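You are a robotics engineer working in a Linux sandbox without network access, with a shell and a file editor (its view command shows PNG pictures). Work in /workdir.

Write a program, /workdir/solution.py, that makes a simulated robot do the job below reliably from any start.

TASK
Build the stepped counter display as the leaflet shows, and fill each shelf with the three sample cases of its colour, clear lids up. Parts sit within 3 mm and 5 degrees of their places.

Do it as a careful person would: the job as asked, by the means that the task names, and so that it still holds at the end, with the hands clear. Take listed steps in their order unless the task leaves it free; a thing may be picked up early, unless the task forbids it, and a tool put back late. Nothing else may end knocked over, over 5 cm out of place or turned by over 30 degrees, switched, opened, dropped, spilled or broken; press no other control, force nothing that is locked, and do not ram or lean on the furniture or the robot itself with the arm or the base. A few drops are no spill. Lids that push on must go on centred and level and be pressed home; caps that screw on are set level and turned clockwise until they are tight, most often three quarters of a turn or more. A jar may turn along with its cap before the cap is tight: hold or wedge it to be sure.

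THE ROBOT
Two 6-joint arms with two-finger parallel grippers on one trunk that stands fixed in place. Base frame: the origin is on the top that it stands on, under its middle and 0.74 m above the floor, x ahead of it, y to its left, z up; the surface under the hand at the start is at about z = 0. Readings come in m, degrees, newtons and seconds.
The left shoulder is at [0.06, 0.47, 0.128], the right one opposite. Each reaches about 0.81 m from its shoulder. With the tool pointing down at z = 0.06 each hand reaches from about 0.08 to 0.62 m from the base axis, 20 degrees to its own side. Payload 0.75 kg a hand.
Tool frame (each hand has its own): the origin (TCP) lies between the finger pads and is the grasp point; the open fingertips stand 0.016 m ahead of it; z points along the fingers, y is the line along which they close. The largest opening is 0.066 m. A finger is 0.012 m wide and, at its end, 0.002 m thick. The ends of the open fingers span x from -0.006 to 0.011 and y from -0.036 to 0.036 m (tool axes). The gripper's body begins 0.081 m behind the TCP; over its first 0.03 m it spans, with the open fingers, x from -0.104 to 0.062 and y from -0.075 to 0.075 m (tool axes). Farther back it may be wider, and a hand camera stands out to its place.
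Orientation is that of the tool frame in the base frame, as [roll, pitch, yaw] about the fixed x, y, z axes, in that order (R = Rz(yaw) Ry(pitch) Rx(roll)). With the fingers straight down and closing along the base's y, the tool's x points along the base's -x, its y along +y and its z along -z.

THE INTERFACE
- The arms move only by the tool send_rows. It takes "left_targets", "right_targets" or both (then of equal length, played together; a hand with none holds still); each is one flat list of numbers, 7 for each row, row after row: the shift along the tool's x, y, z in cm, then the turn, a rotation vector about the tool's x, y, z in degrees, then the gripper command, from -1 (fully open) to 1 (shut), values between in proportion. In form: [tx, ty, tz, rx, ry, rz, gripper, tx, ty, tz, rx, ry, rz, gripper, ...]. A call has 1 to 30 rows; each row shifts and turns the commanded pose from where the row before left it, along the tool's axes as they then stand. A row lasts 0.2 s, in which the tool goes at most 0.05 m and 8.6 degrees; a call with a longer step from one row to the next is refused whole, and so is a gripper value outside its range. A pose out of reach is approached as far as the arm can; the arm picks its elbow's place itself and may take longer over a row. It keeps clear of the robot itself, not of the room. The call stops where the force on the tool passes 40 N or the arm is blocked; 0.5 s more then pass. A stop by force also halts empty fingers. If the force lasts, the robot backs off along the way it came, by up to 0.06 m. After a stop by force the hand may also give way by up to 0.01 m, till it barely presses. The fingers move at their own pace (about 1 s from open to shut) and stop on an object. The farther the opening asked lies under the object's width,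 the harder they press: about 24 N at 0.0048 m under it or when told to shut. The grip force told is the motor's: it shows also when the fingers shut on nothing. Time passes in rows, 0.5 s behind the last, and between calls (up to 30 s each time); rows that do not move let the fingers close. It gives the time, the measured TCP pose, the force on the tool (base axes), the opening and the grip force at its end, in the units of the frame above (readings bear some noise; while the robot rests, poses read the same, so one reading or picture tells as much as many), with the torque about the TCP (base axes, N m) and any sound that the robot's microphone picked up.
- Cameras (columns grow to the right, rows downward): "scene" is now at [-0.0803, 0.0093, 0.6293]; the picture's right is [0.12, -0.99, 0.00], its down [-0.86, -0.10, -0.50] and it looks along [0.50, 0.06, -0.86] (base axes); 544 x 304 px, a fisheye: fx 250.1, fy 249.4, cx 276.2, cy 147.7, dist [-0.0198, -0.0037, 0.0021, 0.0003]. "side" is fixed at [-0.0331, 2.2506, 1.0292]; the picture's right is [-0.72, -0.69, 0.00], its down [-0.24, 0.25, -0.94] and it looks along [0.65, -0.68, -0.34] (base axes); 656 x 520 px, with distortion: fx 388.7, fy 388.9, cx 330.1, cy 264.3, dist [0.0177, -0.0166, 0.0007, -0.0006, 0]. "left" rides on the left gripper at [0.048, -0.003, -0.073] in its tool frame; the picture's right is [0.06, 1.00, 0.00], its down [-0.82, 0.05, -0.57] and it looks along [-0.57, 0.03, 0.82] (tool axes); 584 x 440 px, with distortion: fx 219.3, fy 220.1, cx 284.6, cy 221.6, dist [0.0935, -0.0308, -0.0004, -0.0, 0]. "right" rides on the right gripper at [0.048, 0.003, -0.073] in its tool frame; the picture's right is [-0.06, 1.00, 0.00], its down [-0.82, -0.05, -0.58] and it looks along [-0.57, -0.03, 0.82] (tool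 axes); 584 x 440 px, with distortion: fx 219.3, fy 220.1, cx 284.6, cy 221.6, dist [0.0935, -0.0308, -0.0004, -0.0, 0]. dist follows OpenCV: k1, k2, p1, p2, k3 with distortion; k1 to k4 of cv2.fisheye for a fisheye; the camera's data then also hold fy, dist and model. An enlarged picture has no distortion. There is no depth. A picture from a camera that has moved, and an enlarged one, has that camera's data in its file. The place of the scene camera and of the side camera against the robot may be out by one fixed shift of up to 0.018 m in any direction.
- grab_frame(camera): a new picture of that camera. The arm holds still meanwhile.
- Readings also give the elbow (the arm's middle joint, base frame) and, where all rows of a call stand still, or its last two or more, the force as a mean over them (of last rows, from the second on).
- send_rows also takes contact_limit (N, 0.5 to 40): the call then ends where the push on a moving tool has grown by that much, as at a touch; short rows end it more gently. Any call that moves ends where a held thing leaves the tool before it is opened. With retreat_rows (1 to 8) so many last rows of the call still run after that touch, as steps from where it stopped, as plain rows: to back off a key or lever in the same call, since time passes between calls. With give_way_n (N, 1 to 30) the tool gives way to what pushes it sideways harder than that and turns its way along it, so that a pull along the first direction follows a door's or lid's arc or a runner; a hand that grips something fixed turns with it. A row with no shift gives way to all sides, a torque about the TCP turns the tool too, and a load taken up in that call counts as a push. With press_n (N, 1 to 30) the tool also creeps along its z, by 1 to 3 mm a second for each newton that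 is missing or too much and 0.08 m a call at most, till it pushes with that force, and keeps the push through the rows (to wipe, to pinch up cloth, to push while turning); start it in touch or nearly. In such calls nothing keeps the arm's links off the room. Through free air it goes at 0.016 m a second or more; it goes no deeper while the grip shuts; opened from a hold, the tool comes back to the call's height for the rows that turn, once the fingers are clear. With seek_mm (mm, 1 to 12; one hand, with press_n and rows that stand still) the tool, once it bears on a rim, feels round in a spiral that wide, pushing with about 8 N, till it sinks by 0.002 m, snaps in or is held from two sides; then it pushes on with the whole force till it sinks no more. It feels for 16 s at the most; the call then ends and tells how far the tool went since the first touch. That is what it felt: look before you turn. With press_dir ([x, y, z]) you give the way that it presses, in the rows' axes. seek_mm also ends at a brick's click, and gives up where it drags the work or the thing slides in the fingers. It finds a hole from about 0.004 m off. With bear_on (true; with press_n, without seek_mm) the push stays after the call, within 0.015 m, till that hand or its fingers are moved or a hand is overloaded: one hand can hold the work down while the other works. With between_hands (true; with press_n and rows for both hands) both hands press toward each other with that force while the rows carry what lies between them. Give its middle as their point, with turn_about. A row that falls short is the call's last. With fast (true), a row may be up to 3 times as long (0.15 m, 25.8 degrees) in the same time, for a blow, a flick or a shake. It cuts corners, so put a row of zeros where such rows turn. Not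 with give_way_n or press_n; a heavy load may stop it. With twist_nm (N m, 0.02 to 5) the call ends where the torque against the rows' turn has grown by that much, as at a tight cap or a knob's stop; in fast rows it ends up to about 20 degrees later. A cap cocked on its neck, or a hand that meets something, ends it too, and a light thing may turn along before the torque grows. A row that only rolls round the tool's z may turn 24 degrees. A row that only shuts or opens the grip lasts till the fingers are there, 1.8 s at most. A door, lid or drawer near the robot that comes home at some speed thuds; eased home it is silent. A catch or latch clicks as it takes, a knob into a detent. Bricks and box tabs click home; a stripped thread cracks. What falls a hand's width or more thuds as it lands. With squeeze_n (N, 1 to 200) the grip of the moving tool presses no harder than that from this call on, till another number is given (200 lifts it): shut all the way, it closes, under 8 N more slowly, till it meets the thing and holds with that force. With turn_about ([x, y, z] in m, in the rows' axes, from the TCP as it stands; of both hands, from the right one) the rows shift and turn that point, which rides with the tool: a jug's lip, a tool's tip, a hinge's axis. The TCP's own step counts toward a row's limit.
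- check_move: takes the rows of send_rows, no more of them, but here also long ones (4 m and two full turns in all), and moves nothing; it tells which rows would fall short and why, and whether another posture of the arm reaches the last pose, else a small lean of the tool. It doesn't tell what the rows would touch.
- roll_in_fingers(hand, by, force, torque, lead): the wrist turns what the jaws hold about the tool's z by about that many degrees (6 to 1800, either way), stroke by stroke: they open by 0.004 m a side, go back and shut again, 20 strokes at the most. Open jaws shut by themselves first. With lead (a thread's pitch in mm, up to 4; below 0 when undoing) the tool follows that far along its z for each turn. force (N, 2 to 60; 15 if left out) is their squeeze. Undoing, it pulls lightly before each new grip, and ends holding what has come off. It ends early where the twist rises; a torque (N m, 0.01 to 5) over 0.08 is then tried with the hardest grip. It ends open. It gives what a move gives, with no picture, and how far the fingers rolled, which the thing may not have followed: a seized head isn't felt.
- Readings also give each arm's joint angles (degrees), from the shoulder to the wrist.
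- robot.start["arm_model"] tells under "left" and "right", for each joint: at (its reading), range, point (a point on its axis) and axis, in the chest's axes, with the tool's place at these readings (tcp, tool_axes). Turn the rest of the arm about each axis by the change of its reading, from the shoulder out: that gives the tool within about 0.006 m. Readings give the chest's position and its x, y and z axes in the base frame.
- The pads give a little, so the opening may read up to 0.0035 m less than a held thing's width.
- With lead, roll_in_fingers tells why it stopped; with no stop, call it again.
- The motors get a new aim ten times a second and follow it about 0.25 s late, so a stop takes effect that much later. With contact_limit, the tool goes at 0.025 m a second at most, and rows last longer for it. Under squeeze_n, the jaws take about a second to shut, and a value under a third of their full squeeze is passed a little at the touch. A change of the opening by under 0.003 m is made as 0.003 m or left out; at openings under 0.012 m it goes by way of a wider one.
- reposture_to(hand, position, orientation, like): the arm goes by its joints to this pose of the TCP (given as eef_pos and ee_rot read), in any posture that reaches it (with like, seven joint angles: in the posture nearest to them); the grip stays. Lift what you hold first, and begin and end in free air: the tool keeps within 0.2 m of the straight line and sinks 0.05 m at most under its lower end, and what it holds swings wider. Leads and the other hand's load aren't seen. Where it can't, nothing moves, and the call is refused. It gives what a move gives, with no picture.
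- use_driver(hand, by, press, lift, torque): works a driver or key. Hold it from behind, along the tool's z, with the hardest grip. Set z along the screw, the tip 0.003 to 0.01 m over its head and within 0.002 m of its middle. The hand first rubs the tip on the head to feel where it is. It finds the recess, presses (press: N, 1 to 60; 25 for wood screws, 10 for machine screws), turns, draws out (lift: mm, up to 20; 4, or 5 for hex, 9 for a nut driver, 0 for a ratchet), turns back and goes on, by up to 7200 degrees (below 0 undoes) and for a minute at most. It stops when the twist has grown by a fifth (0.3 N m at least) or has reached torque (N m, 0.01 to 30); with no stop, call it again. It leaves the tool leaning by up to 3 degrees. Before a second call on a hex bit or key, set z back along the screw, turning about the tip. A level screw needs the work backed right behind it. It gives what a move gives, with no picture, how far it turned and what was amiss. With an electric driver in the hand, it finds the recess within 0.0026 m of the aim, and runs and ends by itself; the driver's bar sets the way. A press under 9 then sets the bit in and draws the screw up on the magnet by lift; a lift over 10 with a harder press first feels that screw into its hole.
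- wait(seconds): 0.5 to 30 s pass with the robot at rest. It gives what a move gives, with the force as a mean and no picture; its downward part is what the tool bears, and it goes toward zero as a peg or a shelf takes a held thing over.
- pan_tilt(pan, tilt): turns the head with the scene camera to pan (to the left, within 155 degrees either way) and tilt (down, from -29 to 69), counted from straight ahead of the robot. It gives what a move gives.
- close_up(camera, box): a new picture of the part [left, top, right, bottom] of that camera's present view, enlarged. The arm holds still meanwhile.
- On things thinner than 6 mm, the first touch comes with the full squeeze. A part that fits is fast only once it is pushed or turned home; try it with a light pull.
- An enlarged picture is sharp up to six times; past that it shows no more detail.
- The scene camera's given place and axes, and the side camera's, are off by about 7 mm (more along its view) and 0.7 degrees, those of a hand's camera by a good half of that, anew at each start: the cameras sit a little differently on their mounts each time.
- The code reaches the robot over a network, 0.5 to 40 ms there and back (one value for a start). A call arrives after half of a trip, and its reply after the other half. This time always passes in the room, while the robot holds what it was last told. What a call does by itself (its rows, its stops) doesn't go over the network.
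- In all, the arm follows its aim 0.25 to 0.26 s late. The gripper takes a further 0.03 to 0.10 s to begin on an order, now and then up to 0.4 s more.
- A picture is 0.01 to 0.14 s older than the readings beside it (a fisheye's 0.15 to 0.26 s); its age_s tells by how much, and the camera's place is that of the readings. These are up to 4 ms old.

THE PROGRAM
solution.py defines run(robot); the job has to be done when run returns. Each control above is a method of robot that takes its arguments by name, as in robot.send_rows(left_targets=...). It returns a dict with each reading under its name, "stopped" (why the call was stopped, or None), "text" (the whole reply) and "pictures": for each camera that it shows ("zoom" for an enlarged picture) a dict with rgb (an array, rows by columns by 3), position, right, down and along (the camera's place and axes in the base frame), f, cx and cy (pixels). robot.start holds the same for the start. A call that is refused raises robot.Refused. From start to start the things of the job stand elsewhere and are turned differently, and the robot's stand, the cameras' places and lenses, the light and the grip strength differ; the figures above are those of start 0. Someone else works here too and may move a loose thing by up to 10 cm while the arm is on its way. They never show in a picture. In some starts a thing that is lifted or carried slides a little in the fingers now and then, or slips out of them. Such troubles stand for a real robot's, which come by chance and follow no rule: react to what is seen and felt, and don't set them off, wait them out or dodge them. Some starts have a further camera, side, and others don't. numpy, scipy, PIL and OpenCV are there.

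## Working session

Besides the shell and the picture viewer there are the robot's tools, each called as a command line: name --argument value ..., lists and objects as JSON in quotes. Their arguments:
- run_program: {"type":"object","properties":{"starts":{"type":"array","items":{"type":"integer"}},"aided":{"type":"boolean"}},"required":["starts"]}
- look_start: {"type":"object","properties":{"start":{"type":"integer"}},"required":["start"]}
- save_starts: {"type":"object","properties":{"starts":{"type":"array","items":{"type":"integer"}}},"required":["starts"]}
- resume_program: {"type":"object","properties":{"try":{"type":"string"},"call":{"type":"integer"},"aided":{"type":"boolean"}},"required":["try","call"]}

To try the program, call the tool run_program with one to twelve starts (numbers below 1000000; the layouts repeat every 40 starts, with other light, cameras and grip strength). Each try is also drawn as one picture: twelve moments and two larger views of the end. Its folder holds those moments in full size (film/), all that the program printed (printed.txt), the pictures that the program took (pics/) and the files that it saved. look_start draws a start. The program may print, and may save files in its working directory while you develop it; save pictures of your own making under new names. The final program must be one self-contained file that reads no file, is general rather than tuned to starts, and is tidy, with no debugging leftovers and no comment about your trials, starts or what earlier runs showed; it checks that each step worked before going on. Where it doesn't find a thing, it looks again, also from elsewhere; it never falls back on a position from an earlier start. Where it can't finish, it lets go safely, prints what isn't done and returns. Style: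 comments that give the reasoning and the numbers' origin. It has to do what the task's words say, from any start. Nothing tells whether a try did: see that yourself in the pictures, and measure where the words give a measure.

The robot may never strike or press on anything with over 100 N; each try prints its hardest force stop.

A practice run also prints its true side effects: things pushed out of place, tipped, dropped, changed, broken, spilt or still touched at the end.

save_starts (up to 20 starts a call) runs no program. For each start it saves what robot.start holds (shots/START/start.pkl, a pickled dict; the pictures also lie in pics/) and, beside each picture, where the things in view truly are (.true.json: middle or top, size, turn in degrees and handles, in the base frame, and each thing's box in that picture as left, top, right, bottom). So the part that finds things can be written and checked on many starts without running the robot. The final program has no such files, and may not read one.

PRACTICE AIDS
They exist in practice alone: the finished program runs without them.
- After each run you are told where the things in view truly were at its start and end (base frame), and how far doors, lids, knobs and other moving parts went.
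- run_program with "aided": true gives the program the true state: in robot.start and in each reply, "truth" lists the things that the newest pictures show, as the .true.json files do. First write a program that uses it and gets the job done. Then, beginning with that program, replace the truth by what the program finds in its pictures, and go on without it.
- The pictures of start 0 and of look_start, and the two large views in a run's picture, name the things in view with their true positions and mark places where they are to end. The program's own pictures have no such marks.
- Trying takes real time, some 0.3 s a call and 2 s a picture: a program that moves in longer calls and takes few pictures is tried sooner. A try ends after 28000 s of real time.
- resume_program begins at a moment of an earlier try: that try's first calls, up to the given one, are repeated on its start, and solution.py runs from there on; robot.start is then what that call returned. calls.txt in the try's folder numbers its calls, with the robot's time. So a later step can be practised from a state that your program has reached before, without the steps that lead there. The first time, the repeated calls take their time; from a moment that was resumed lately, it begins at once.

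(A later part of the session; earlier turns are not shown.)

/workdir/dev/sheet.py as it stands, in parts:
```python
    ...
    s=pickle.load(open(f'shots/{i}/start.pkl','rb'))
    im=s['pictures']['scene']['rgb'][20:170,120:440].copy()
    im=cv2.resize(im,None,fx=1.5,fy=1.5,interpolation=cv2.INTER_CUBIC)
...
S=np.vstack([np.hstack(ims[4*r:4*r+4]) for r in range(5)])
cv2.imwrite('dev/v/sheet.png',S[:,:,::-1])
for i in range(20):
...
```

```bash
cd /workdir; cat > dev/kin0.py <<'E'
import pickle, numpy as np
from scipy.spatial.transform import Rotation as Rot
np.set_printoptions(precision=4,suppress=True)
for i in [0,1,6,7,13]:
  s=pickle.load(open(f'/workdir/shots/{i}/start.pkl','rb'))
  for h in ['left','right']:
    m=s['arm_model'][h]
    P=np.array(m['point']);A=np.array(m['axis']);at=np.array(m['at'])
    # bring to zero config
    T=np.eye(4); 
    def tw(p,a,deg):
        M=np.eye(4)
        if np.linalg.norm(a)<.5: return M
        R=Rot.from_rotvec(a/np.linalg.norm(a)*np.radians(deg)).as_matrix();M[:3,:3]=R;M[:3,3]=p-R@p;return M
    if i in(0,7): print(i,h)
    for k in range(7):
        if i in (0,7): print('  ',(T@np.r_[P[k],1])[:3],T[:3,:3]@A[k])
        T=T@tw(P[k],A[k],-at[k])
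    print(i,h,'tcp',(T@np.r_[m['tcp'],1])[:3],(T[:3,:3]@np.array(m['tool_axes']).T).T.ravel())
E
python3 dev/kin0.py; python3 - <<'E'
import json
for i in [0,40,1,41]:
    d=json.load(open(f'/workdir/shots/{i}/pics/000_scene.true.json'))
    print(i,[(t['name'],t['centre'],t['yaw']) for t in d['things']][:5])
E
```

```text
0 left
   [ 0.06   0.47  -0.048] [ 0.  0. -1.]
   [0.06 0.47 0.  ] [0. 1. 0.]
   [0.06 0.47 0.  ] [0. 0. 0.]
   [0.1196 0.47   0.3001] [ 0.  1. -0.]
   [0.1196 0.47   0.5001] [-0.0001  0.     -1.    ]
   [0.1197 0.47   0.6001] [0.0001 1.     0.0001]
   [0.1198 0.4699 0.7048] [-0.0001  0.     -1.    ]
0 left tcp [0.1196 0.47   0.7998] [ 1.     -0.0008  0.0007  0.0008  1.      0.0001 -0.0007 -0.      1.    ]
0 right
   [ 0.06  -0.47  -0.048] [0. 0. 1.]
   [ 0.06 -0.47  0.  ] [-0.      0.9999  0.    ]
   [ 0.06 -0.47  0.  ] [0. 0. 0.]
   [ 0.1195 -0.47    0.3001] [-0.      0.9999  0.    ]
   [ 0.1196 -0.47    0.5001] [0.0001 0.     1.    ]
   [ 0.1195 -0.47    0.6   ] [0.     1.0001 0.    ]
   [ 0.1195 -0.47    0.7047] [-0.     -0.0001  1.    ]
0 right tcp [ 0.1195 -0.47    0.7998] [ 1.      0.0008  0.0009 -0.0007  1.      0.     -0.0008 -0.0001  1.    ]
1 left tcp [0.1195 0.47   0.7997] [ 1.     -0.0009  0.0008  0.0009  1.      0.0001 -0.0008 -0.      1.    ]
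1 right tcp [ 0.1195 -0.47    0.7997] [ 1.      0.0008  0.0009 -0.0008  1.      0.     -0.0009  0.      1.    ]
6 left tcp [0.1195 0.47   0.7998] [ 1.     -0.0009  0.0007  0.0009  1.      0.0001 -0.0007  0.      1.    ]
6 right tcp [ 0.1194 -0.47    0.7997] [ 1.      0.0007  0.0008 -0.0008  1.     -0.     -0.0009  0.0001  1.    ]
7 left
   [ 0.06   0.47  -0.048] [ 0.  0. -1.]
   [0.06 0.47 0.  ] [0.0001 1.     0.    ]
   [ 0.06  0.47 -0.  ] [0. 0. 0.]
   [0.1196 0.47   0.3   ] [ 0.0001  1.     -0.    ]
   [0.1196 0.47   0.5   ] [ 0.0001 -0.     -1.    ]
   [0.1195 0.47   0.6   ] [0.0002 1.     0.    ]
   [0.1195 0.4701 0.7048] [ 0. -0. -1.]
7 left tcp [0.1193 0.47   0.7998] [ 1.     -0.0011  0.0009  0.0011  1.     -0.0001 -0.0008  0.      1.    ]
7 right
   [ 0.06  -0.47  -0.048] [0. 0. 1.]
   [ 0.06 -0.47  0.  ] [0. 1. 0.]
   [ 0.06 -0.47 -0.  ] [0. 0. 0.]
   [ 0.1195 -0.47    0.3001] [ 0.  1. -0.]
   [ 0.1195 -0.47    0.5001] [-0. -0.  1.]
   [ 0.1196 -0.47    0.6001] [ 0.0001  1.     -0.0001]
   [ 0.1196 -0.47    0.7048] [-0.      0.0001  1.    ]
7 right tcp [ 0.1195 -0.4699  0.7998] [ 1.      0.0008  0.0008 -0.0008  1.     -0.0001 -0.0008  0.0001  1.    ]
13 left tcp [0.1196 0.47   0.7997] [ 1.     -0.0007  0.0006  0.0008  1.     -0.     -0.0006 -0.      1.    ]
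13 right tcp [ 0.1195 -0.47    0.7998] [ 1.      0.0008  0.0008 -0.0008  1.      0.0001 -0.0007 -0.0001  1.    ]
0 [('display plinth', [0.52, 0.017, 0.011], 100.0), ('stepped cheek', [0.53, 0.187, 0.055], 90.0), ('stepped cheek', [0.53, 0.235, 0.055], 90.0), ('display shelf', [0.562, -0.266, 0.009], 102.0), ('sample case', [0.53, 0.345, 0.013], 83.0)]
40 [('display plinth', [0.52, 0.017, 0.011], 100.0), ('stepped cheek', [0.53, 0.187, 0.055], 90.0), ('stepped cheek', [0.53, 0.235, 0.055], 90.0), ('display shelf', [0.562, -0.266, 0.009], 102.0), ('sample case', [0.53, 0.345, 0.013], 83.0)]
1 [('display plinth', [0.498, -0.008, 0.011], 84.0), ('stepped cheek', [0.48, 0.187, 0.055], 90.0), ('stepped cheek', [0.48, 0.235, 0.055], 90.0), ('display shelf', [0.508, -0.296, 0.009], 80.0), ('sample case', [0.48, 0.345, 0.013], 83.0)]
41 [('display plinth', [0.498, -0.008, 0.011], 84.0), ('stepped cheek', [0.48, 0.187, 0.055], 90.0), ('stepped cheek', [0.48, 0.235, 0.055], 90.0), ('display shelf', [0.508, -0.296, 0.009], 80.0), ('sample case', [0.48, 0.345, 0.013], 83.0)]
```

```bash
cd /workdir; cat > dev/kin.py <<'E'
import numpy as np
from scipy.spatial.transform import Rotation as Rot
def R_of(e): return Rot.from_euler('xyz',e,degrees=True).as_matrix()
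def Rx(a): return R_of([a,0,0])
def Ry(a): return R_of([0,a,0])
def Rz(a): return R_of([0,0,a])
SH={'left':np.array([0.06,0.47,0.128]),'right':np.array([0.06,-0.47,0.128])}
SG={'left':-1,'right':1}
LO=np.array([-175,-104,2,-175,-105,-175.]);HI=np.array([175,70,178,175,126,175.])
UP=np.array([0.05955,0,0.3]);FORE=0.3;HAND=0.1998
def fk(h,q):
    s=SG[h]
    R=Rz(s*q[0])@Ry(q[1]); e=SH[h]+R@UP
    R=R@Ry(q[2]); w=e+R@[0,0,FORE]
    R=R@Rz(s*q[3])@Ry(q[4])@Rz(s*q[5])
    return w+R[:,2]*HAND,R,e,w
def ik(h,p,R,flip=False):
    s=SG[h]
    w=p-R[:,2]*HAND-SH[h]
    yaw=np.degrees(np.arctan2(w[1],w[0])); r=np.hypot(w[0],w[1]); d=np.linalg.norm(w)
    L1=np.linalg.norm(UP); off=np.degrees(np.arctan2(UP[0],UP[2]))
    c=(d*d-L1*L1-FORE**2)/(2*L1*FORE)
    if abs(c)>1: return None
    bend=np.degrees(np.arccos(c))
    a=np.degrees(np.arctan2(r,w[2]))-np.degrees(np.arctan2(FORE*np.sin(np.radians(bend)),L1+FORE*c))
    q2=a-off; q3=bend+off
    M=(Rz(yaw)@Ry(q2+q3)).T@R
    q5=np.degrees(np.arccos(np.clip(M[2,2],-1,1)))
    q4=np.degrees(np.arctan2(M[1,2],M[0,2])); q6=np.degrees(np.arctan2(M[2,1],-M[2,0]))
    if flip: q5=-q5;q4=(q4+360)%360-180;q6=(q6+360)%360-180
    q=np.array([s*yaw,q2,q3,s*q4,q5,s*q6])
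    if (q<LO).any() or (q>HI).any(): return None
    return q
D=R_of([180,0,180])
E
cat > dev/t1.py <<'E'
from kin import *
np.set_printoptions(precision=3,suppress=True)
print(ik('left',np.array([0.2991, 0.1885, 0.2896]),R_of([179.4, -0.6, 179.9])))
print(ik('right',np.array([0.3776, -0.0588, 0.2433]),R_of([178.5, 0.2, -142.9])))
# look at leaflet
C=np.array([0.048,0,-0.073]); A=np.array([-0.57,0,0.82]);A/=np.linalg.norm(A); Rc=np.c_[[0,1,0],np.cross(A,[0,1,0]),A]
for cam in [(0.42,0.05,0.27),(0.42,0.1,0.27),(0.45,0.1,0.25),(0.4,0.0,0.27)]:
    cam=np.array(cam); a=np.array([0.24,0,0.1])-cam;a/=np.linalg.norm(a)
    r=np.cross(a,[0,0,1]);r/=np.linalg.norm(r)
    for roll in range(0,360,30):
        W=np.c_[r,np.cross(a,r),a]@Rz(roll); R=W@Rc.T; p=cam-R@C
        for h in ['left','right']:
            q=ik(h,p,R)
            if q is not None: print(cam,roll,h,p,R[:,2],q)
E
cd dev; python3 t1.py
```

```text
[ 49.62    3.869  73.406   0.069 103.571  49.532]
None
[0.42 0.05 0.27] 210 left [0.359 0.032 0.21 ] [-0.188 -0.348 -0.918] [  47.554   29.928   53.381   21.973   88.725 -138.789]
[0.42 0.05 0.27] 270 left [0.358 0.031 0.211] [-0.432 -0.712 -0.553] [ 37.675  27.107  71.767  57.302  79.783 148.621]
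[0.42 0.05 0.27] 300 left [0.358 0.031 0.212] [-0.638 -0.69  -0.342] [ 35.349  36.396  63.945  69.002  93.308 120.704]
[0.42 0.05 0.27] 330 left [0.357 0.031 0.213] [-0.829 -0.527 -0.187] [ 35.797  51.102  42.72   76.979 110.572 103.837]
[0.42 0.1  0.27] 0 left [0.36  0.067 0.216] [-0.871 -0.484 -0.083] [ 32.909  49.835  48.474  80.358 116.844  78.201]
[0.42 0.1  0.27] 180 left [0.362 0.068 0.213] [-0.236 -0.131 -0.963] [ 47.079  34.86   42.642  15.794 105.754 -99.987]
[0.42 0.1  0.27] 210 left [0.363 0.067 0.213] [-0.14  -0.404 -0.904] [  44.267   20.725   68.131   23.098   80.567 -130.887]
[0.42 0.1  0.27] 240 left [0.363 0.066 0.214] [-0.155 -0.651 -0.743] [  39.39    14.847   82.966   40.836   66.915 -169.398]
[0.42 0.1  0.27] 270 left [0.362 0.065 0.214] [-0.276 -0.806 -0.523] [ 34.27   16.694  88.655  61.606  69.141 149.111]
[0.42 0.1  0.27] 300 left [0.361 0.065 0.215] [-0.472 -0.828 -0.303] [ 31.163  24.741  84.689  73.768  82.902 116.293]
[0.42 0.1  0.27] 330 left [0.361 0.066 0.216] [-0.69  -0.71  -0.142] [ 30.907  36.164  71.468  78.055 100.013  93.292]
[0.45 0.1  0.25] 0 left [0.383 0.068 0.205] [-0.902 -0.43   0.035] [ 32.162  63.024  29.532  90.73  122.422  88.233]
[0.45 0.1  0.25] 180 left [0.385 0.069 0.201] [-0.344 -0.164 -0.925] [  43.107   43.722   30.441   22.594  112.717 -103.87 ]
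[0.45 0.1  0.25] 210 left [0.385 0.068 0.201] [-0.258 -0.439 -0.86 ] [  39.838   27.366   61.509   30.257   86.217 -136.908]
[0.45 0.1  0.25] 240 left [0.385 0.067 0.202] [-0.271 -0.676 -0.685] [  35.238   22.033   76.632   47.409   74.317 -174.377]
[0.45 0.1  0.25] 270 left [0.385 0.066 0.203] [-0.378 -0.812 -0.445] [ 31.096  24.674  81.619  65.797  77.466 147.642]
[0.45 0.1  0.25] 300 left [0.384 0.066 0.204] [-0.55  -0.809 -0.205] [ 29.132  33.295  76.471  77.153  90.688 117.671]
[0.45 0.1  0.25] 330 left [0.383 0.067 0.204] [-0.742 -0.67  -0.03 ] [ 29.726  45.444  61.18   82.928 106.918  96.91 ]
[0.4  0.   0.27] 60 right [0.339 0.002 0.207] [-0.771  0.494 -0.402] [ 40.739  51.792  34.232  66.404 106.771 127.358]
[0.4  0.   0.27] 90 right [0.34  0.002 0.206] [-0.563  0.571 -0.598] [ 42.379  37.951  52.444  53.248  91.539 147.123]
[0.4  0.   0.27] 150 right [0.342 0.001 0.205] [-0.203  0.285 -0.937] [  52.125   38.001   39.587   19.7     95.908 -148.281]
[0.4  0.   0.27] 210 left [ 0.342 -0.001  0.205] [-0.203 -0.285 -0.937] [  52.125   38.001   39.587   19.7     95.908 -148.281]
[0.4  0.   0.27] 270 left [ 0.34  -0.002  0.206] [-0.563 -0.571 -0.598] [ 42.379  37.951  52.444  53.248  91.539 147.123]
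[0.4  0.   0.27] 300 left [ 0.339 -0.002  0.207] [-0.771 -0.494 -0.402] [ 40.739  51.792  34.232  66.404 106.771 127.358]
```

```bash
cd /workdir; cat > dev/ex.py <<'E'
from kin import *
class Bot:
    def __init__(s,robot): s.robot=robot; s.r=robot.start
    def pose(s,h): return np.array(s.r[h+'_eef_pos']), R_of(s.r[h+'_ee_rot'])
    def move(s,h,p,R,g=-1,step=0.035,**kw):
        p=np.array(p,float)
        p0,R0=s.pose(h)
        rv=Rot.from_matrix(R0.T@R).as_rotvec()
        n=int(max(np.linalg.norm(p-p0)/step,np.degrees(np.linalg.norm(rv))/8,0))+1
        rows=[];Rc=R0
        for i in range(n):
            rows+=list(Rc.T@(p-p0)/n*100)+list(np.degrees(rv)/n)+[g]
            Rc=Rc@Rot.from_rotvec(rv/n).as_matrix()
        r=s.robot.send_rows(**{h+'_targets':[float(x) for x in rows]},**kw)
        s.r=r
        print(h,'want',p.round(4),Rot.from_matrix(R).as_euler('xyz',degrees=True).round(1),'got',r[h+'_eef_pos'],r[h+'_ee_rot'],r[h+'_joint angles'],r[h+'_force'],r['stopped'])
        return r
    def jmove(s,h,p,R,g=-1):
        # joint-space interpolation through rows
        q1=ik(h,np.array(p,float),R); assert q1 is not None,(p,R)
        q0=np.delete(np.array(s.r[h+'_joint angles']),2)
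        n=1
        while True:
            P=[fk(h,q0+(q1-q0)*i/n)[:2] for i in range(n+1)]
            P[0]=s.pose(h)
            rows=[]
            for a,b in zip(P,P[1:]):
                rows.append(list(a[1].T@(b[0]-a[0])*100)+list(Rot.from_matrix(a[1].T@b[1]).as_rotvec(degrees=True))+[g])
            rows=np.array(rows)
            if np.linalg.norm(rows[:,:3],axis=1).max()<3.5 and np.linalg.norm(rows[:,3:6],axis=1).max()<8.2: break
            n+=1
        for i in range(0,n,30):
            r=s.r=s.robot.send_rows(**{h+'_targets':[float(x) for x in rows[i:i+30].ravel()]})
        print(h,'want',np.round(p,4),q1.round(1),'got',r[h+'_eef_pos'],r[h+'_ee_rot'],r[h+'_joint angles'],r[h+'_force'],r['stopped'],'minz',min(x[0][2] for x in P))
        return r
C=np.array([0.048,0,-0.073]); A=np.array([-0.57,0,0.82]);A/=np.linalg.norm(A); Rc=np.c_[[0,1,0],np.cross(A,[0,1,0]),A]
def campose(cam,tgt,roll):
    cam=np.array(cam,float); a=np.array(tgt)-cam;a/=np.linalg.norm(a)
    r=np.cross(a,[0,0,1]);r/=np.linalg.norm(r)
    W=np.c_[r,np.cross(a,r),a]@Rz(roll); R=W@Rc.T; return cam-R@C,R
E
cat > solution.py <<'E'
import sys; sys.path.insert(0,'/workdir/dev')
from ex import *
def run(robot):
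    b=Bot(robot)
    b.move('right',[0.35,-0.35,0.28],D)
    b.move('left',[0.40,0.3,0.26],D)
    b.jmove('left',*campose((0.45,0.08,0.25),(0.24,0,0.1),210))
    robot.grab_frame(camera='left')
    robot.close_up(camera='left',box=[100,80,484,370])
    for y in (60,160,260):
        for x in (90,220,350):
            robot.close_up(camera='left',box=[x,y,x+146,y+110])
E
```

```text
(no output)
```

run_program --starts '[0]'

```text
start 0: the program ran to its end; ended at 9 s after 14 calls; force stops 0; side effects: none; picture: runs/005_start0/film.png
truly, at the start (base frame, m): display plinth middle [0.52, 0.017, 0.011], turned 100.0 degrees; stepped cheek middle [0.53, 0.187, 0.055], turned 90.0 degrees; stepped cheek middle [0.53, 0.235, 0.055], turned 90.0 degrees; display shelf middle [0.562, -0.266, 0.009], turned 102.0 degrees; sample case middle [0.53, 0.345, 0.013], turned 83.0 degrees; sample case middle [0.605, 0.285, 0.013], turned 83.0 degrees; sample case middle [0.364, 0.391, 0.009], turned 147.0 degrees; display shelf middle [0.49, -0.282, 0.009], turned 102.0 degrees; sample case middle [0.605, 0.405, 0.013], turned 93.0 degrees; sample case middle [0.427, 0.28, 0.013], turned -6.0 degrees; sample case middle [0.53, 0.285, 0.013], turned 98.0 degrees; display shelf middle [0.635, -0.251, 0.009], turned 102.0 degrees; sample case middle [0.469, 0.39, 0.013], turned 44.0 degrees; sample case middle [0.552, 0.422, 0.013], turned 163.0 degrees; sample case middle [0.605, 0.345, 0.013], turned 88.0 degrees; header sign middle [0.429, -0.294, 0.042], turned 102.0 degrees
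truly, at the end (base frame, m): display plinth middle [0.52, 0.017, 0.011], turned 100.0 degrees; stepped cheek middle [0.53, 0.187, 0.055], turned 90.0 degrees; stepped cheek middle [0.53, 0.235, 0.055], turned 90.0 degrees; display shelf middle [0.562, -0.266, 0.009], turned 102.0 degrees; sample case middle [0.53, 0.345, 0.013], turned 83.0 degrees; sample case middle [0.605, 0.285, 0.013], turned 83.0 degrees; sample case middle [0.364, 0.391, 0.009], turned 147.0 degrees; display shelf middle [0.49, -0.282, 0.009], turned 102.0 degrees; sample case middle [0.605, 0.405, 0.013], turned 93.0 degrees; sample case middle [0.427, 0.28, 0.013], turned -6.0 degrees; sample case middle [0.53, 0.285, 0.013], turned 98.0 degrees; display shelf middle [0.635, -0.251, 0.009], turned 102.0 degrees; sample case middle [0.469, 0.39, 0.013], turned 44.0 degrees; sample case middle [0.552, 0.422, 0.013], turned 163.0 degrees; sample case middle [0.605, 0.345, 0.013], turned 88.0 degrees; header sign middle [0.429, -0.294, 0.042], turned 102.0 degrees
right want [ 0.35 -0.35  0.28] [180.   0. 180.] got [0.3526, -0.3497, 0.278] [179.5, -0.1, 179.9] [22.0, -7.6, 0.0, 89.1, 0.6, 98.5, 22.1] [7.1, 4.0, 2.0] None
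left want [0.4  0.3  0.26] [180.   0. 180.] got [0.3964, 0.2997, 0.2623] [-179.9, 0.1, 180.0] [26.8, 3.8, 0.0, 78.8, 0.1, 97.3, 26.8] [-1.8, 1.0, -0.2] None
left want [0.3835 0.0535 0.1999] [  41.4   31.2   55.1   29.6   89.6 -138.5] got [0.388, 0.0568, 0.1956] [155.1, 16.2, -4.0] [40.9, 31.8, 0.0, 54.7, 29.2, 90.1, -138.6] [-10.6, 8.9, -4.0] None minz 0.19988926883494168
```

```bash
cd /workdir; ls runs/005_start0/pics/*.png
```

```text
runs/005_start0/pics/000_left.png
runs/005_start0/pics/000_right.png
runs/005_start0/pics/000_scene.png
runs/005_start0/pics/000_side.png
runs/005_start0/pics/005_left.png
runs/005_start0/pics/006_zoom.png
runs/005_start0/pics/007_zoom.png
runs/005_start0/pics/008_zoom.png
runs/005_start0/pics/009_zoom.png
runs/005_start0/pics/010_zoom.png
runs/005_start0/pics/011_zoom.png
runs/005_start0/pics/012_zoom.png
runs/005_start0/pics/013_zoom.png
runs/005_start0/pics/014_zoom.png
runs/005_start0/pics/015_zoom.png
```

View /workdir/runs/005_start0/pics/005_left.png

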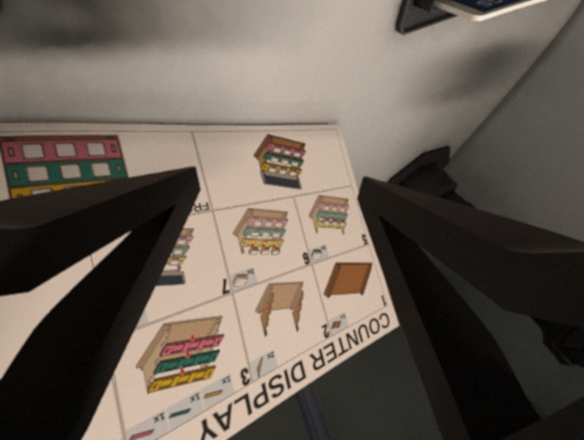

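```bash
cd /workdir; cat > solution.py <<'E'
import sys; sys.path.insert(0,'/workdir/dev')
from ex import *
def run(robot):
    b=Bot(robot)
    b.move('right',[0.35,-0.35,0.28],D)
    b.move('left',[0.40,0.3,0.26],D)
    for cam,tgt,roll in [((0.47,0.17,0.22),(0.24,0.12,0.2),210),((0.45,0.06,0.22),(0.24,0.0,0.17),230)]:
        b.jmove('left',*campose(cam,tgt,roll))
        robot.grab_frame(camera='left')
        for y in (0,100):
            for x in (20,155,290,425):
                robot.close_up(camera='left',box=[x,y,x+146,y+110])
E
cd dev; python3 -c "
from ex import *
for cam,tgt,roll in [((0.47,0.17,0.22),(0.24,0.12,0.2),210),((0.45,0.06,0.22),(0.24,0.0,0.17),230)]:
    p,R=campose(cam,tgt,roll);print(p,R[:,2],ik('left',p,R))
"
```

```text
[0.38536257 0.15044772 0.21066119] [-0.69796738 -0.44378324 -0.56204801] [  26.41458477   34.64572771   58.79260906   50.3511536   113.15360268
 -148.72067168]
[0.36892512 0.03504075 0.19909787] [-0.57076382 -0.61780768 -0.54087183] [  36.37239145   36.54215641   58.50730942   56.80193772   92.59188023
 -160.28972654]
```

run_program --starts '[0]'

```text
start 0: the program ran to its end; ended at 11 s after 22 calls; force stops 0; side effects: none; picture: runs/006_start0/film.png
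truly, at the start (base frame, m): display plinth middle [0.52, 0.017, 0.011], turned 100.0 degrees; stepped cheek middle [0.53, 0.187, 0.055], turned 90.0 degrees; stepped cheek middle [0.53, 0.235, 0.055], turned 90.0 degrees; display shelf middle [0.562, -0.266, 0.009], turned 102.0 degrees; sample case middle [0.53, 0.345, 0.013], turned 83.0 degrees; sample case middle [0.605, 0.285, 0.013], turned 83.0 degrees; sample case middle [0.364, 0.391, 0.009], turned 147.0 degrees; display shelf middle [0.49, -0.282, 0.009], turned 102.0 degrees; sample case middle [0.605, 0.405, 0.013], turned 93.0 degrees; sample case middle [0.427, 0.28, 0.013], turned -6.0 degrees; sample case middle [0.53, 0.285, 0.013], turned 98.0 degrees; display shelf middle [0.635, -0.251, 0.009], turned 102.0 degrees; sample case middle [0.469, 0.39, 0.013], turned 44.0 degrees; sample case middle [0.552, 0.422, 0.013], turned 163.0 degrees; sample case middle [0.605, 0.345, 0.013], turned 88.0 degrees; header sign middle [0.429, -0.294, 0.042], turned 102.0 degrees
truly, at the end (base frame, m): display plinth middle [0.52, 0.017, 0.011], turned 100.0 degrees; stepped cheek middle [0.53, 0.187, 0.055], turned 90.0 degrees; stepped cheek middle [0.53, 0.235, 0.055], turned 90.0 degrees; display shelf middle [0.562, -0.266, 0.009], turned 102.0 degrees; sample case middle [0.53, 0.345, 0.013], turned 83.0 degrees; sample case middle [0.605, 0.285, 0.013], turned 83.0 degrees; sample case middle [0.364, 0.391, 0.009], turned 147.0 degrees; display shelf middle [0.49, -0.282, 0.009], turned 102.0 degrees; sample case middle [0.605, 0.405, 0.013], turned 93.0 degrees; sample case middle [0.427, 0.28, 0.013], turned -6.0 degrees; sample case middle [0.53, 0.285, 0.013], turned 98.0 degrees; display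 shelf middle [0.635, -0.251, 0.009], turned 102.0 degrees; sample case middle [0.469, 0.39, 0.013], turned 44.0 degrees; sample case middle [0.552, 0.422, 0.013], turned 163.0 degrees; sample case middle [0.605, 0.345, 0.013], turned 88.0 degrees; header sign middle [0.429, -0.294, 0.042], turned 102.0 degrees
right want [ 0.35 -0.35  0.28] [180.   0. 180.] got [0.3526, -0.3497, 0.278] [179.5, -0.1, 179.9] [22.0, -7.6, 0.0, 89.1, 0.6, 98.5, 22.1] [7.1, 4.0, 2.0] None
left want [0.4  0.3  0.26] [180.   0. 180.] got [0.3964, 0.2997, 0.2623] [-179.9, 0.1, 180.0] [26.8, 3.8, 0.0, 78.8, 0.1, 97.3, 26.8] [-1.8, 1.0, -0.2] None
left want [0.3854 0.1504 0.2107] [  26.4   34.6   58.8   50.4  113.2 -148.7] got [0.3886, 0.1504, 0.2079] [138.8, 41.6, -20.4] [26.3, 35.4, 0.0, 58.0, 50.2, 113.3, -148.4] [-12.9, 5.5, -2.9] None minz 0.21066118951168747
left want [0.3689 0.035  0.1991] [  36.4   36.5   58.5   56.8   92.6 -160.3] got [0.368, 0.0371, 0.2036] [126.2, 22.4, -27.5] [36.3, 36.2, 0.0, 58.1, 56.4, 93.3, -160.3] [-1.4, 1.2, 1.7] None minz 0.19909786801058038
```

```bash
cd /workdir; cat > dev/mosaic.py <<'E'
import sys,json,glob,cv2,numpy as np
def load(f):
    m=json.load(open(f[:-4]+'.json')); m['rgb']=cv2.imread(f)[:,:,::-1]; 
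    for k in ('position','right','down','along'): m[k]=np.array(m[k])
    return m
def mosaic(files,a,up,f,W,H):
    a=np.array(a,float);a/=np.linalg.norm(a); r=np.cross(a,up);r/=np.linalg.norm(r);d=np.cross(a,r)
    u,v=np.meshgrid(np.arange(W)-W/2,np.arange(H)-H/2)
    rays=a+u[...,None]/f*r+v[...,None]/f*d
    out=np.zeros((H,W,3),np.uint8)
    for fn in files:
        m=load(fn); z=rays@m['along']
        x=(rays@m['right']/z*m['f']+m['cx']).astype(np.float32); y=(rays@m['down']/z*m['f']+m['cy']).astype(np.float32)
        im=cv2.remap(m['rgb'],x,y,cv2.INTER_LINEAR)
        ok=(z>0)&(x>=0)&(y>=0)&(x<m['rgb'].shape[1]-1)&(y<m['rgb'].shape[0]-1)
        out[ok]=im[ok]
    return out
if __name__=='__main__':
    fs=sorted(glob.glob('/workdir/runs/006_start0/pics/*zoom.png'))
    for i in (0,1):
        o=mosaic(fs[8*i:8*i+8],[-0.85,-0.2,-0.52],[0,0,1],650,1700,1000)
        cv2.imwrite(f'/workdir/dev/v/leaf{i}.png',o[:,:,::-1])
E
python3 dev/mosaic.py
```

```text
(no output)
```

View /workdir/dev/v/leaf0.png

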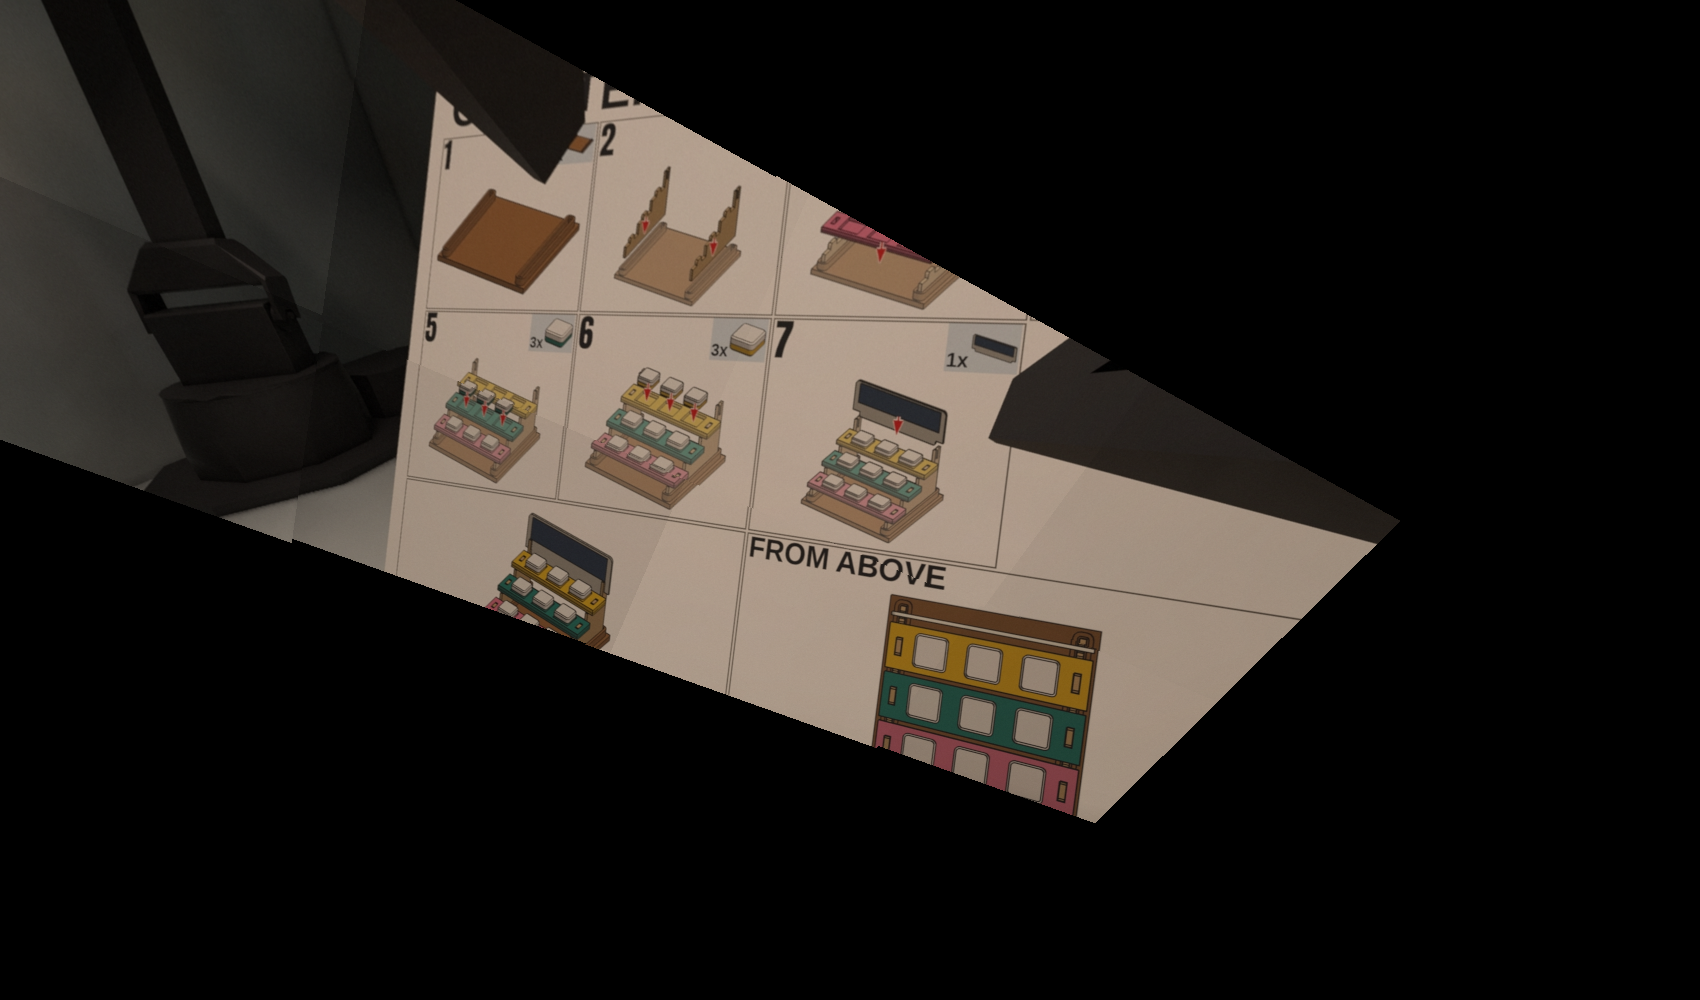

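```bash
cd /workdir; cat > dev/sheet2.py <<'E'
import pickle, numpy as np, cv2, json
ims=[]
for i in range(20):
    s=pickle.load(open(f'shots/{i}/start.pkl','rb'))
    im=s['pictures']['right']['rgb'][0:170,180:584].copy()
    im=np.clip(im.astype(float)*1.4,0,255).astype(np.uint8)[::-1,::-1].copy()
    cv2.putText(im,str(i),(5,20),0,0.7,(255,255,0),2)
    ims.append(im)
S=np.vstack([np.hstack(ims[4*r:4*r+4]) for r in range(5)])
cv2.imwrite('dev/v/sheet.png',S[:,:,::-1])
im=cv2.imread('dev/v/leaf1.png'); ys,xs=np.nonzero(im.sum(2)>150); cv2.imwrite('dev/v/leaf1.png',im[ys.min():ys.max(),xs.min():xs.max()]); print(im.shape,xs.min(),xs.max(),ys.min(),ys.max())
E
python3 dev/sheet2.py
```

```text
(1000, 1700, 3) 0 1179 0 988
```

View /workdir/dev/v/sheet.png

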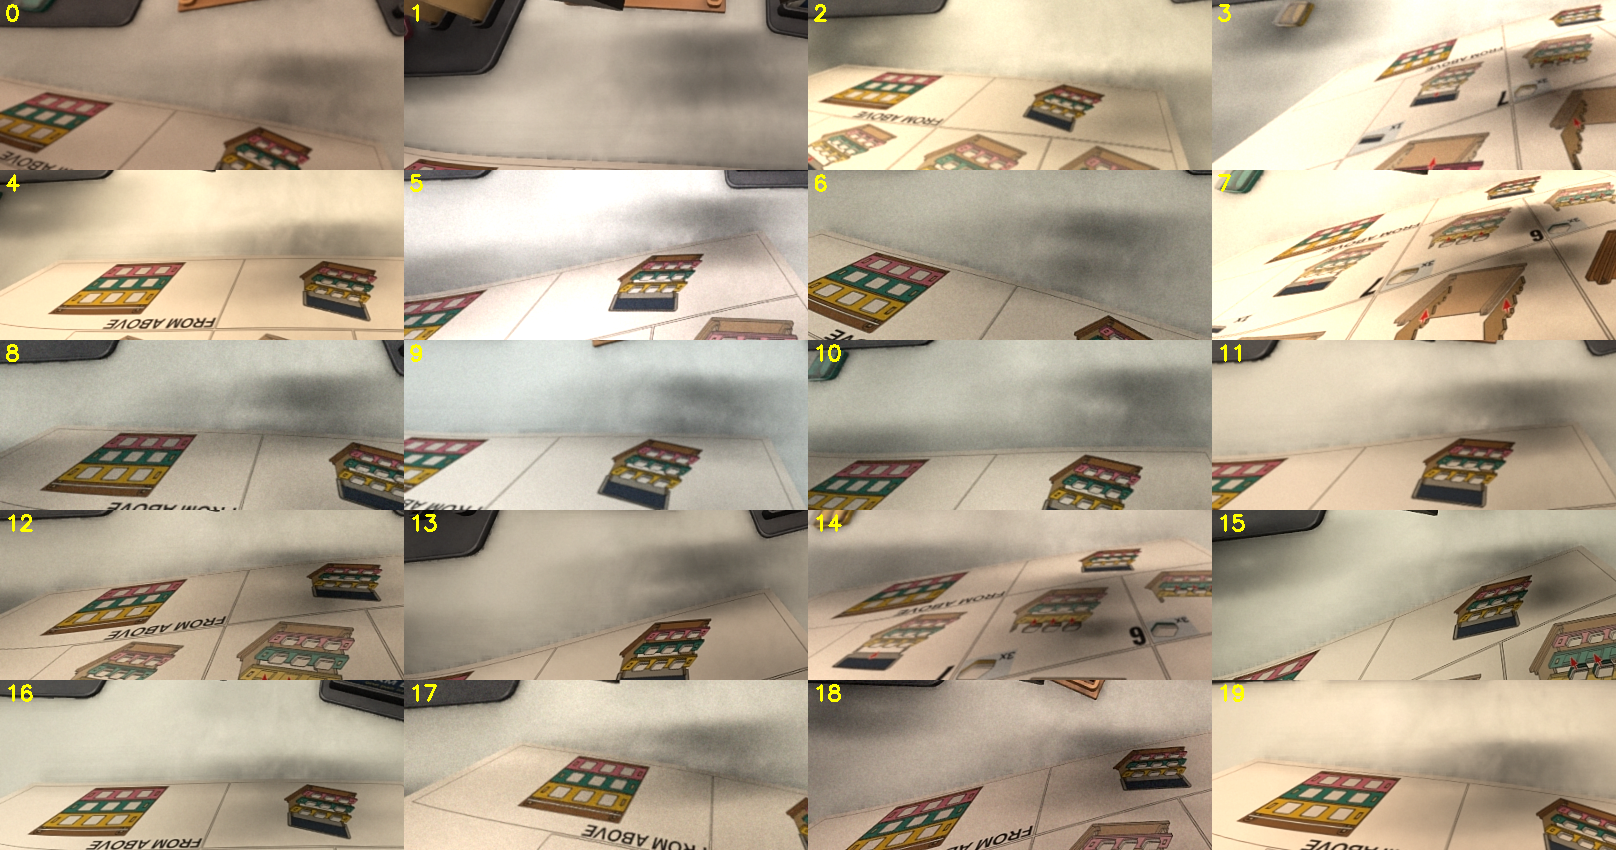

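```bash
cd /workdir; cat >> dev/ex.py <<'E'
def bestcam(h,cam,tgt,pix_up=25,q0=None):
    """tool pose that puts tgt pix_up degrees above the picture's middle"""
    cam=np.array(cam,float); a=np.array(tgt)-cam;a/=np.linalg.norm(a)
    r=np.cross(a,[0.01,0,1]);r/=np.linalg.norm(r)
    best=None
    for roll in range(0,360,10):
        W=np.c_[r,np.cross(a,r),a]@Rz(roll)@Rx(-pix_up); R=W@Rc.T; p=cam-R@C
        q=ik(h,p,R)
        if q is None or q[2]<25: continue
        cost=abs(q[3])*0.5+abs(q[5])*0.2-300*min(p[2],0.16)*5
        if best is None or cost<best[0]: best=(cost,p,R,q)
    return best[1:3] if best else None
def proj(pic,P):
    d=np.array(P)-pic['position']; x=d@pic['right']/(d@pic['along']); y=d@pic['down']/(d@pic['along'])
    if 'dist' not in pic: return np.stack([x*pic['f']+pic['cx'],y*pic['f']+pic['cy']],-1)
    k=pic['dist']; r2=x*x+y*y
    if pic['model']=='fisheye':
        r=np.sqrt(r2)+1e-12;t=np.arctan(r); s=t*(1+k[0]*t**2+k[1]*t**4+k[2]*t**6+k[3]*t**8)/r
    else: s=1+k[0]*r2+k[1]*r2*r2
    return np.stack([x*s*pic['f']+pic['cx'],y*s*pic['fy']+pic['cy']],-1)
def zoom(robot,pic,cam,P,w):
    u,v=proj(pic,P); H,W=pic['rgb'].shape[:2]; hh=w*H/W
    x=min(max(u-w/2,0),W-w); y=min(max(v-hh/2,0),H-hh)
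    return robot.close_up(camera=cam,box=[int(x),int(y),int(x+w),int(y+hh)])['pictures']['zoom']
E
cat > solution.py <<'E'
import sys; sys.path.insert(0,'/workdir/dev')
from ex import *
VL=[((0.50,0.42,0.2),(0.53,0.235,0.05),[230,130]),((0.52,0.1,0.24),(0.52,0.017,0.01),[300]),((0.42,0.25,0.22),(0.53,0.21,0.05),[200]),((0.5,0.36,0.2),(0.53,0.34,0.01),[260,100])]
VR=[((0.55,-0.29,0.24),(0.56,-0.266,0.01),[300]),((0.56,-0.33,0.2),(0.43,-0.294,0.04),[330]),((0.33,-0.33,0.22),(0.43,-0.294,0.04),[300]),((0.50,-0.05,0.2),(0.53,0.187,0.05),[200])]
def run(robot):
    b=Bot(robot)
    b.move('right',[0.35,-0.55,0.28],D)
    b.move('left',[0.35,0.55,0.26],D)
    robot.pan_tilt(pan=0,tilt=46)
    pic=robot.grab_frame(camera='scene')['pictures']['scene']
    for P in [(0.52,0.3,0.02),(0.52,0,0.02),(0.52,-0.28,0.02)]: zoom(robot,pic,'scene',P,130)
    for h,V in (('left',VL),('right',VR)):
        for cam,tgt,ws in V:
            b.jmove(h,*bestcam(h,cam,tgt))
            pic=robot.grab_frame(camera=h)['pictures'][h]
            for w in ws: zoom(robot,pic,h,tgt,w)
        if h=='left': b.jmove('left',[0.35,0.55,0.26],D)
E
python3 -c "
from solution import *
np.set_printoptions(precision=3,suppress=True)
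for h,V in (('left',VL),('right',VR)):
  for cam,tgt,ws in V:
    x=bestcam(h,cam,tgt)
    print(h,x and (x[0],x[1][:,2],ik(h,*x)))
"
```

```text
left (array([0.542, 0.353, 0.163]), array([-0.032, -0.732, -0.681]), array([ -3.381,  28.574,  73.686,  46.932,  85.907, -34.566]))
left (array([0.49 , 0.056, 0.171]), array([ 0.145, -0.25 , -0.957]), array([  42.235,   42.621,   37.069,    5.072,   84.273, -104.421]))
left (array([0.491, 0.231, 0.173]), array([ 0.385, -0.173, -0.907]), array([30.022, 10.821, 90.106, -3.055, 54.269, 21.084]))
left (array([0.546, 0.345, 0.127]), array([-0.011, -0.068, -0.998]), array([12.883, 30.23 , 65.616,  3.961, 83.935,  0.077]))
right (array([ 0.558, -0.247,  0.164]), array([ 0.022, -0.066, -0.998]), array([ 25.55 ,  44.925,  32.535,  -4.047, 103.013, -58.035]))
right (array([ 0.489, -0.298,  0.16 ]), array([-0.51 ,  0.08 , -0.856]), array([  16.371,   45.532,   37.714,   15.504,  124.356, -123.482]))
right (array([ 0.398, -0.312,  0.168]), array([ 0.325,  0.15 , -0.934]), array([ 25.097,  -8.94 , 114.129,  -0.171,  53.828,  15.277]))
right (array([0.517, 0.035, 0.186]), array([ 0.062,  0.744, -0.666]), array([ 38.675,  53.005,  25.756,  35.724,  68.052, -37.996]))
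```

run_program --starts '[0]'

```text
start 0: the program ran to its end; ended at 35 s after 34 calls; force stops 1, the hardest at 40 N; side effects: none; picture: runs/007_start0/film.png
truly, at the start (base frame, m): display plinth middle [0.52, 0.017, 0.011], turned 100.0 degrees; stepped cheek middle [0.53, 0.187, 0.055], turned 90.0 degrees; stepped cheek middle [0.53, 0.235, 0.055], turned 90.0 degrees; display shelf middle [0.562, -0.266, 0.009], turned 102.0 degrees; sample case middle [0.53, 0.345, 0.013], turned 83.0 degrees; sample case middle [0.605, 0.285, 0.013], turned 83.0 degrees; sample case middle [0.364, 0.391, 0.009], turned 147.0 degrees; display shelf middle [0.49, -0.282, 0.009], turned 102.0 degrees; sample case middle [0.605, 0.405, 0.013], turned 93.0 degrees; sample case middle [0.427, 0.28, 0.013], turned -6.0 degrees; sample case middle [0.53, 0.285, 0.013], turned 98.0 degrees; display shelf middle [0.635, -0.251, 0.009], turned 102.0 degrees; sample case middle [0.469, 0.39, 0.013], turned 44.0 degrees; sample case middle [0.552, 0.422, 0.013], turned 163.0 degrees; sample case middle [0.605, 0.345, 0.013], turned 88.0 degrees; header sign middle [0.429, -0.294, 0.042], turned 102.0 degrees
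truly, at the end (base frame, m): display plinth middle [0.52, 0.017, 0.011], turned 100.0 degrees; stepped cheek middle [0.53, 0.187, 0.055], turned 90.0 degrees; stepped cheek middle [0.53, 0.235, 0.055], turned 90.0 degrees; display shelf middle [0.562, -0.266, 0.009], turned 102.0 degrees; sample case middle [0.53, 0.345, 0.013], turned 83.0 degrees; sample case middle [0.605, 0.285, 0.013], turned 83.0 degrees; sample case middle [0.364, 0.391, 0.009], turned 147.0 degrees; display shelf middle [0.49, -0.282, 0.009], turned 102.0 degrees; sample case middle [0.605, 0.405, 0.013], turned 93.0 degrees; sample case middle [0.427, 0.28, 0.013], turned -6.0 degrees; sample case middle [0.53, 0.285, 0.013], turned 98.0 degrees; display shelf middle [0.635, -0.251, 0.009], turned 102.0 degrees; sample case middle [0.469, 0.39, 0.013], turned 44.0 degrees; sample case middle [0.552, 0.422, 0.013], turned 163.0 degrees; sample case middle [0.605, 0.345, 0.013], turned 88.0 degrees; header sign middle [0.429, -0.294, 0.042], turned 102.0 degrees
right want [ 0.35 -0.55  0.28] [180.   0. 180.] got [0.3486, -0.5213, 0.277] [177.0, -0.3, 179.8] [-12.0, -11.4, 0.0, 93.2, 2.9, 99.1, -11.4] [-15.1, 26.1, -5.9] None
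left want [0.35 0.55 0.26] [180.   0. 180.] got [0.3481, 0.5491, 0.2567] [-179.3, -0.7, 179.8] [-15.7, -10.7, 0.0, 96.4, 0.5, 95.2, -15.9] [-5.5, -1.8, -4.7] None
left want [0.5417 0.3526 0.1633] [ -3.4  28.6  73.7  46.9  85.9 -34.6] got [0.5418, 0.3558, 0.1647] [-135.6, 15.1, 162.6] [-3.5, 28.5, 0.0, 73.2, 46.2, 86.3, -33.7] [-10.6, 0.5, -0.9] None minz 0.16325662598534058
left want [0.4903 0.0556 0.1709] [  42.2   42.6   37.1    5.1   84.3 -104.4] got [0.4917, 0.0549, 0.1716] [162.9, 0.6, 32.9] [42.3, 42.8, 0.0, 36.6, 4.8, 84.2, -104.5] [-12.7, 11.6, -5.1] None minz 0.1540160818354381
left want [0.4914 0.2307 0.1735] [30.  10.8 90.1 -3.1 54.3 21.1] got [0.4934, 0.2296, 0.1662] [-173.7, 23.6, 170.9] [29.9, 11.8, 0.0, 90.0, -2.7, 54.0, 20.5] [9.9, -6.2, 0.4] None minz 0.1716
left want [0.5461 0.3447 0.1273] [12.9 30.2 65.6  4.  83.9  0.1] got [0.5447, 0.3458, 0.135] [-175.8, 1.2, 168.2] [12.7, 28.9, 0.0, 66.4, 4.2, 83.6, 0.4] [-11.1, 2.6, -2.5] None minz 0.12734026755550468
left want [0.35 0.55 0.26] [-15.4 -10.9  95.9  -0.   95.  -15.4] got [0.3547, 0.552, 0.2556] [-179.3, -0.1, 179.4] [-15.9, -9.8, 0.0, 95.7, 0.6, 94.4, -16.6] [8.0, 1.3, 3.8] None minz 0.135
right want [ 0.5577 -0.2473  0.1642] [ 25.5  44.9  32.5  -4.  103.  -58. ] got [0.3562, -0.5216, 0.2771] [176.9, -0.7, 178.7] [-11.8, -9.7, 0.0, 91.6, 3.0, 99.5, -10.0] [7.4, -0.8, 3.1] stopped in row 2 (right hand): the force on the tool passed its limit at 40 N (the readings are from after the stop); the commanded pose is now the measured one minz 0.1641747922283731
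right want [ 0.4894 -0.2979  0.1598] [  16.4   45.5   37.7   15.5  124.4 -123.5] got [0.4897, -0.2991, 0.1611] [165.2, 27.3, -39.0] [16.3, 45.2, 0.0, 38.1, 15.3, 124.0, -122.8] [-14.8, -4.1, -4.1] None minz 0.15984195309197372
right want [ 0.3982 -0.3121  0.1685] [ 25.1  -8.9 114.1  -0.2  53.8  15.3] got [0.3986, -0.3134, 0.1645] [174.5, 19.6, -170.5] [24.7, -8.4, 0.0, 114.2, 0.4, 53.9, 14.0] [7.3, 3.2, 1.4] None minz 0.1611
right want [0.5172 0.0346 0.1864] [ 38.7  53.   25.8  35.7  68.1 -38. ] got [0.5189, 0.0344, 0.1889] [167.6, 46.3, -112.7] [38.9, 54.0, 0.0, 22.9, 34.1, 69.4, -36.2] [-12.7, -9.0, -2.9] None minz 0.1645
```

```bash
cd /workdir; cat > dev/tile.py <<'E'
import sys,cv2,numpy as np,glob,os
def tile(files,out,cols=3,scale=1.0,gain=1.0):
    ims=[]
    for f in files:
        im=cv2.imread(f); im=np.clip((im/255.)**(1/gain)*255,0,255).astype(np.uint8)
        if scale!=1: im=cv2.resize(im,None,fx=scale,fy=scale,interpolation=cv2.INTER_AREA if scale<1 else cv2.INTER_CUBIC)
        cv2.putText(im,os.path.basename(f)[:-4],(3,14),0,0.5,(0,255,255),1); ims.append(im)
    H=max(i.shape[0] for i in ims);W=max(i.shape[1] for i in ims)
    rows=(len(ims)+cols-1)//cols
    S=np.zeros((rows*H,cols*W,3),np.uint8)
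    for k,i in enumerate(ims): S[k//cols*H:k//cols*H+i.shape[0],k%cols*W:k%cols*W+i.shape[1]]=i
    cv2.imwrite(out,S)
if __name__=='__main__':
    run=glob.glob(f'/workdir/runs/{int(sys.argv[1]):03d}_*')[0]
    fs=[glob.glob(f'{run}/pics/{int(n):03d}_*.png')[0] for n in sys.argv[2].split(',')]
    tile(fs,'/workdir/dev/v/t.png',*[eval(a) for a in sys.argv[3:]])
E
ls runs/007_start0/pics/*.png | xargs -n1 basename | tr '\n' ' '; python3 dev/tile.py 7 5,6,7,8 2 1.3 1.2
```

```text
000_left.png 000_right.png 000_scene.png 000_side.png 005_scene.png 006_zoom.png 007_zoom.png 008_zoom.png 010_left.png 011_zoom.png 012_zoom.png 015_left.png 016_zoom.png 018_left.png 019_zoom.png 022_left.png 023_zoom.png 024_zoom.png 027_right.png 028_zoom.png 031_right.png 032_zoom.png 034_right.png 035_zoom.png 038_right.png 039_zoom.png 
```

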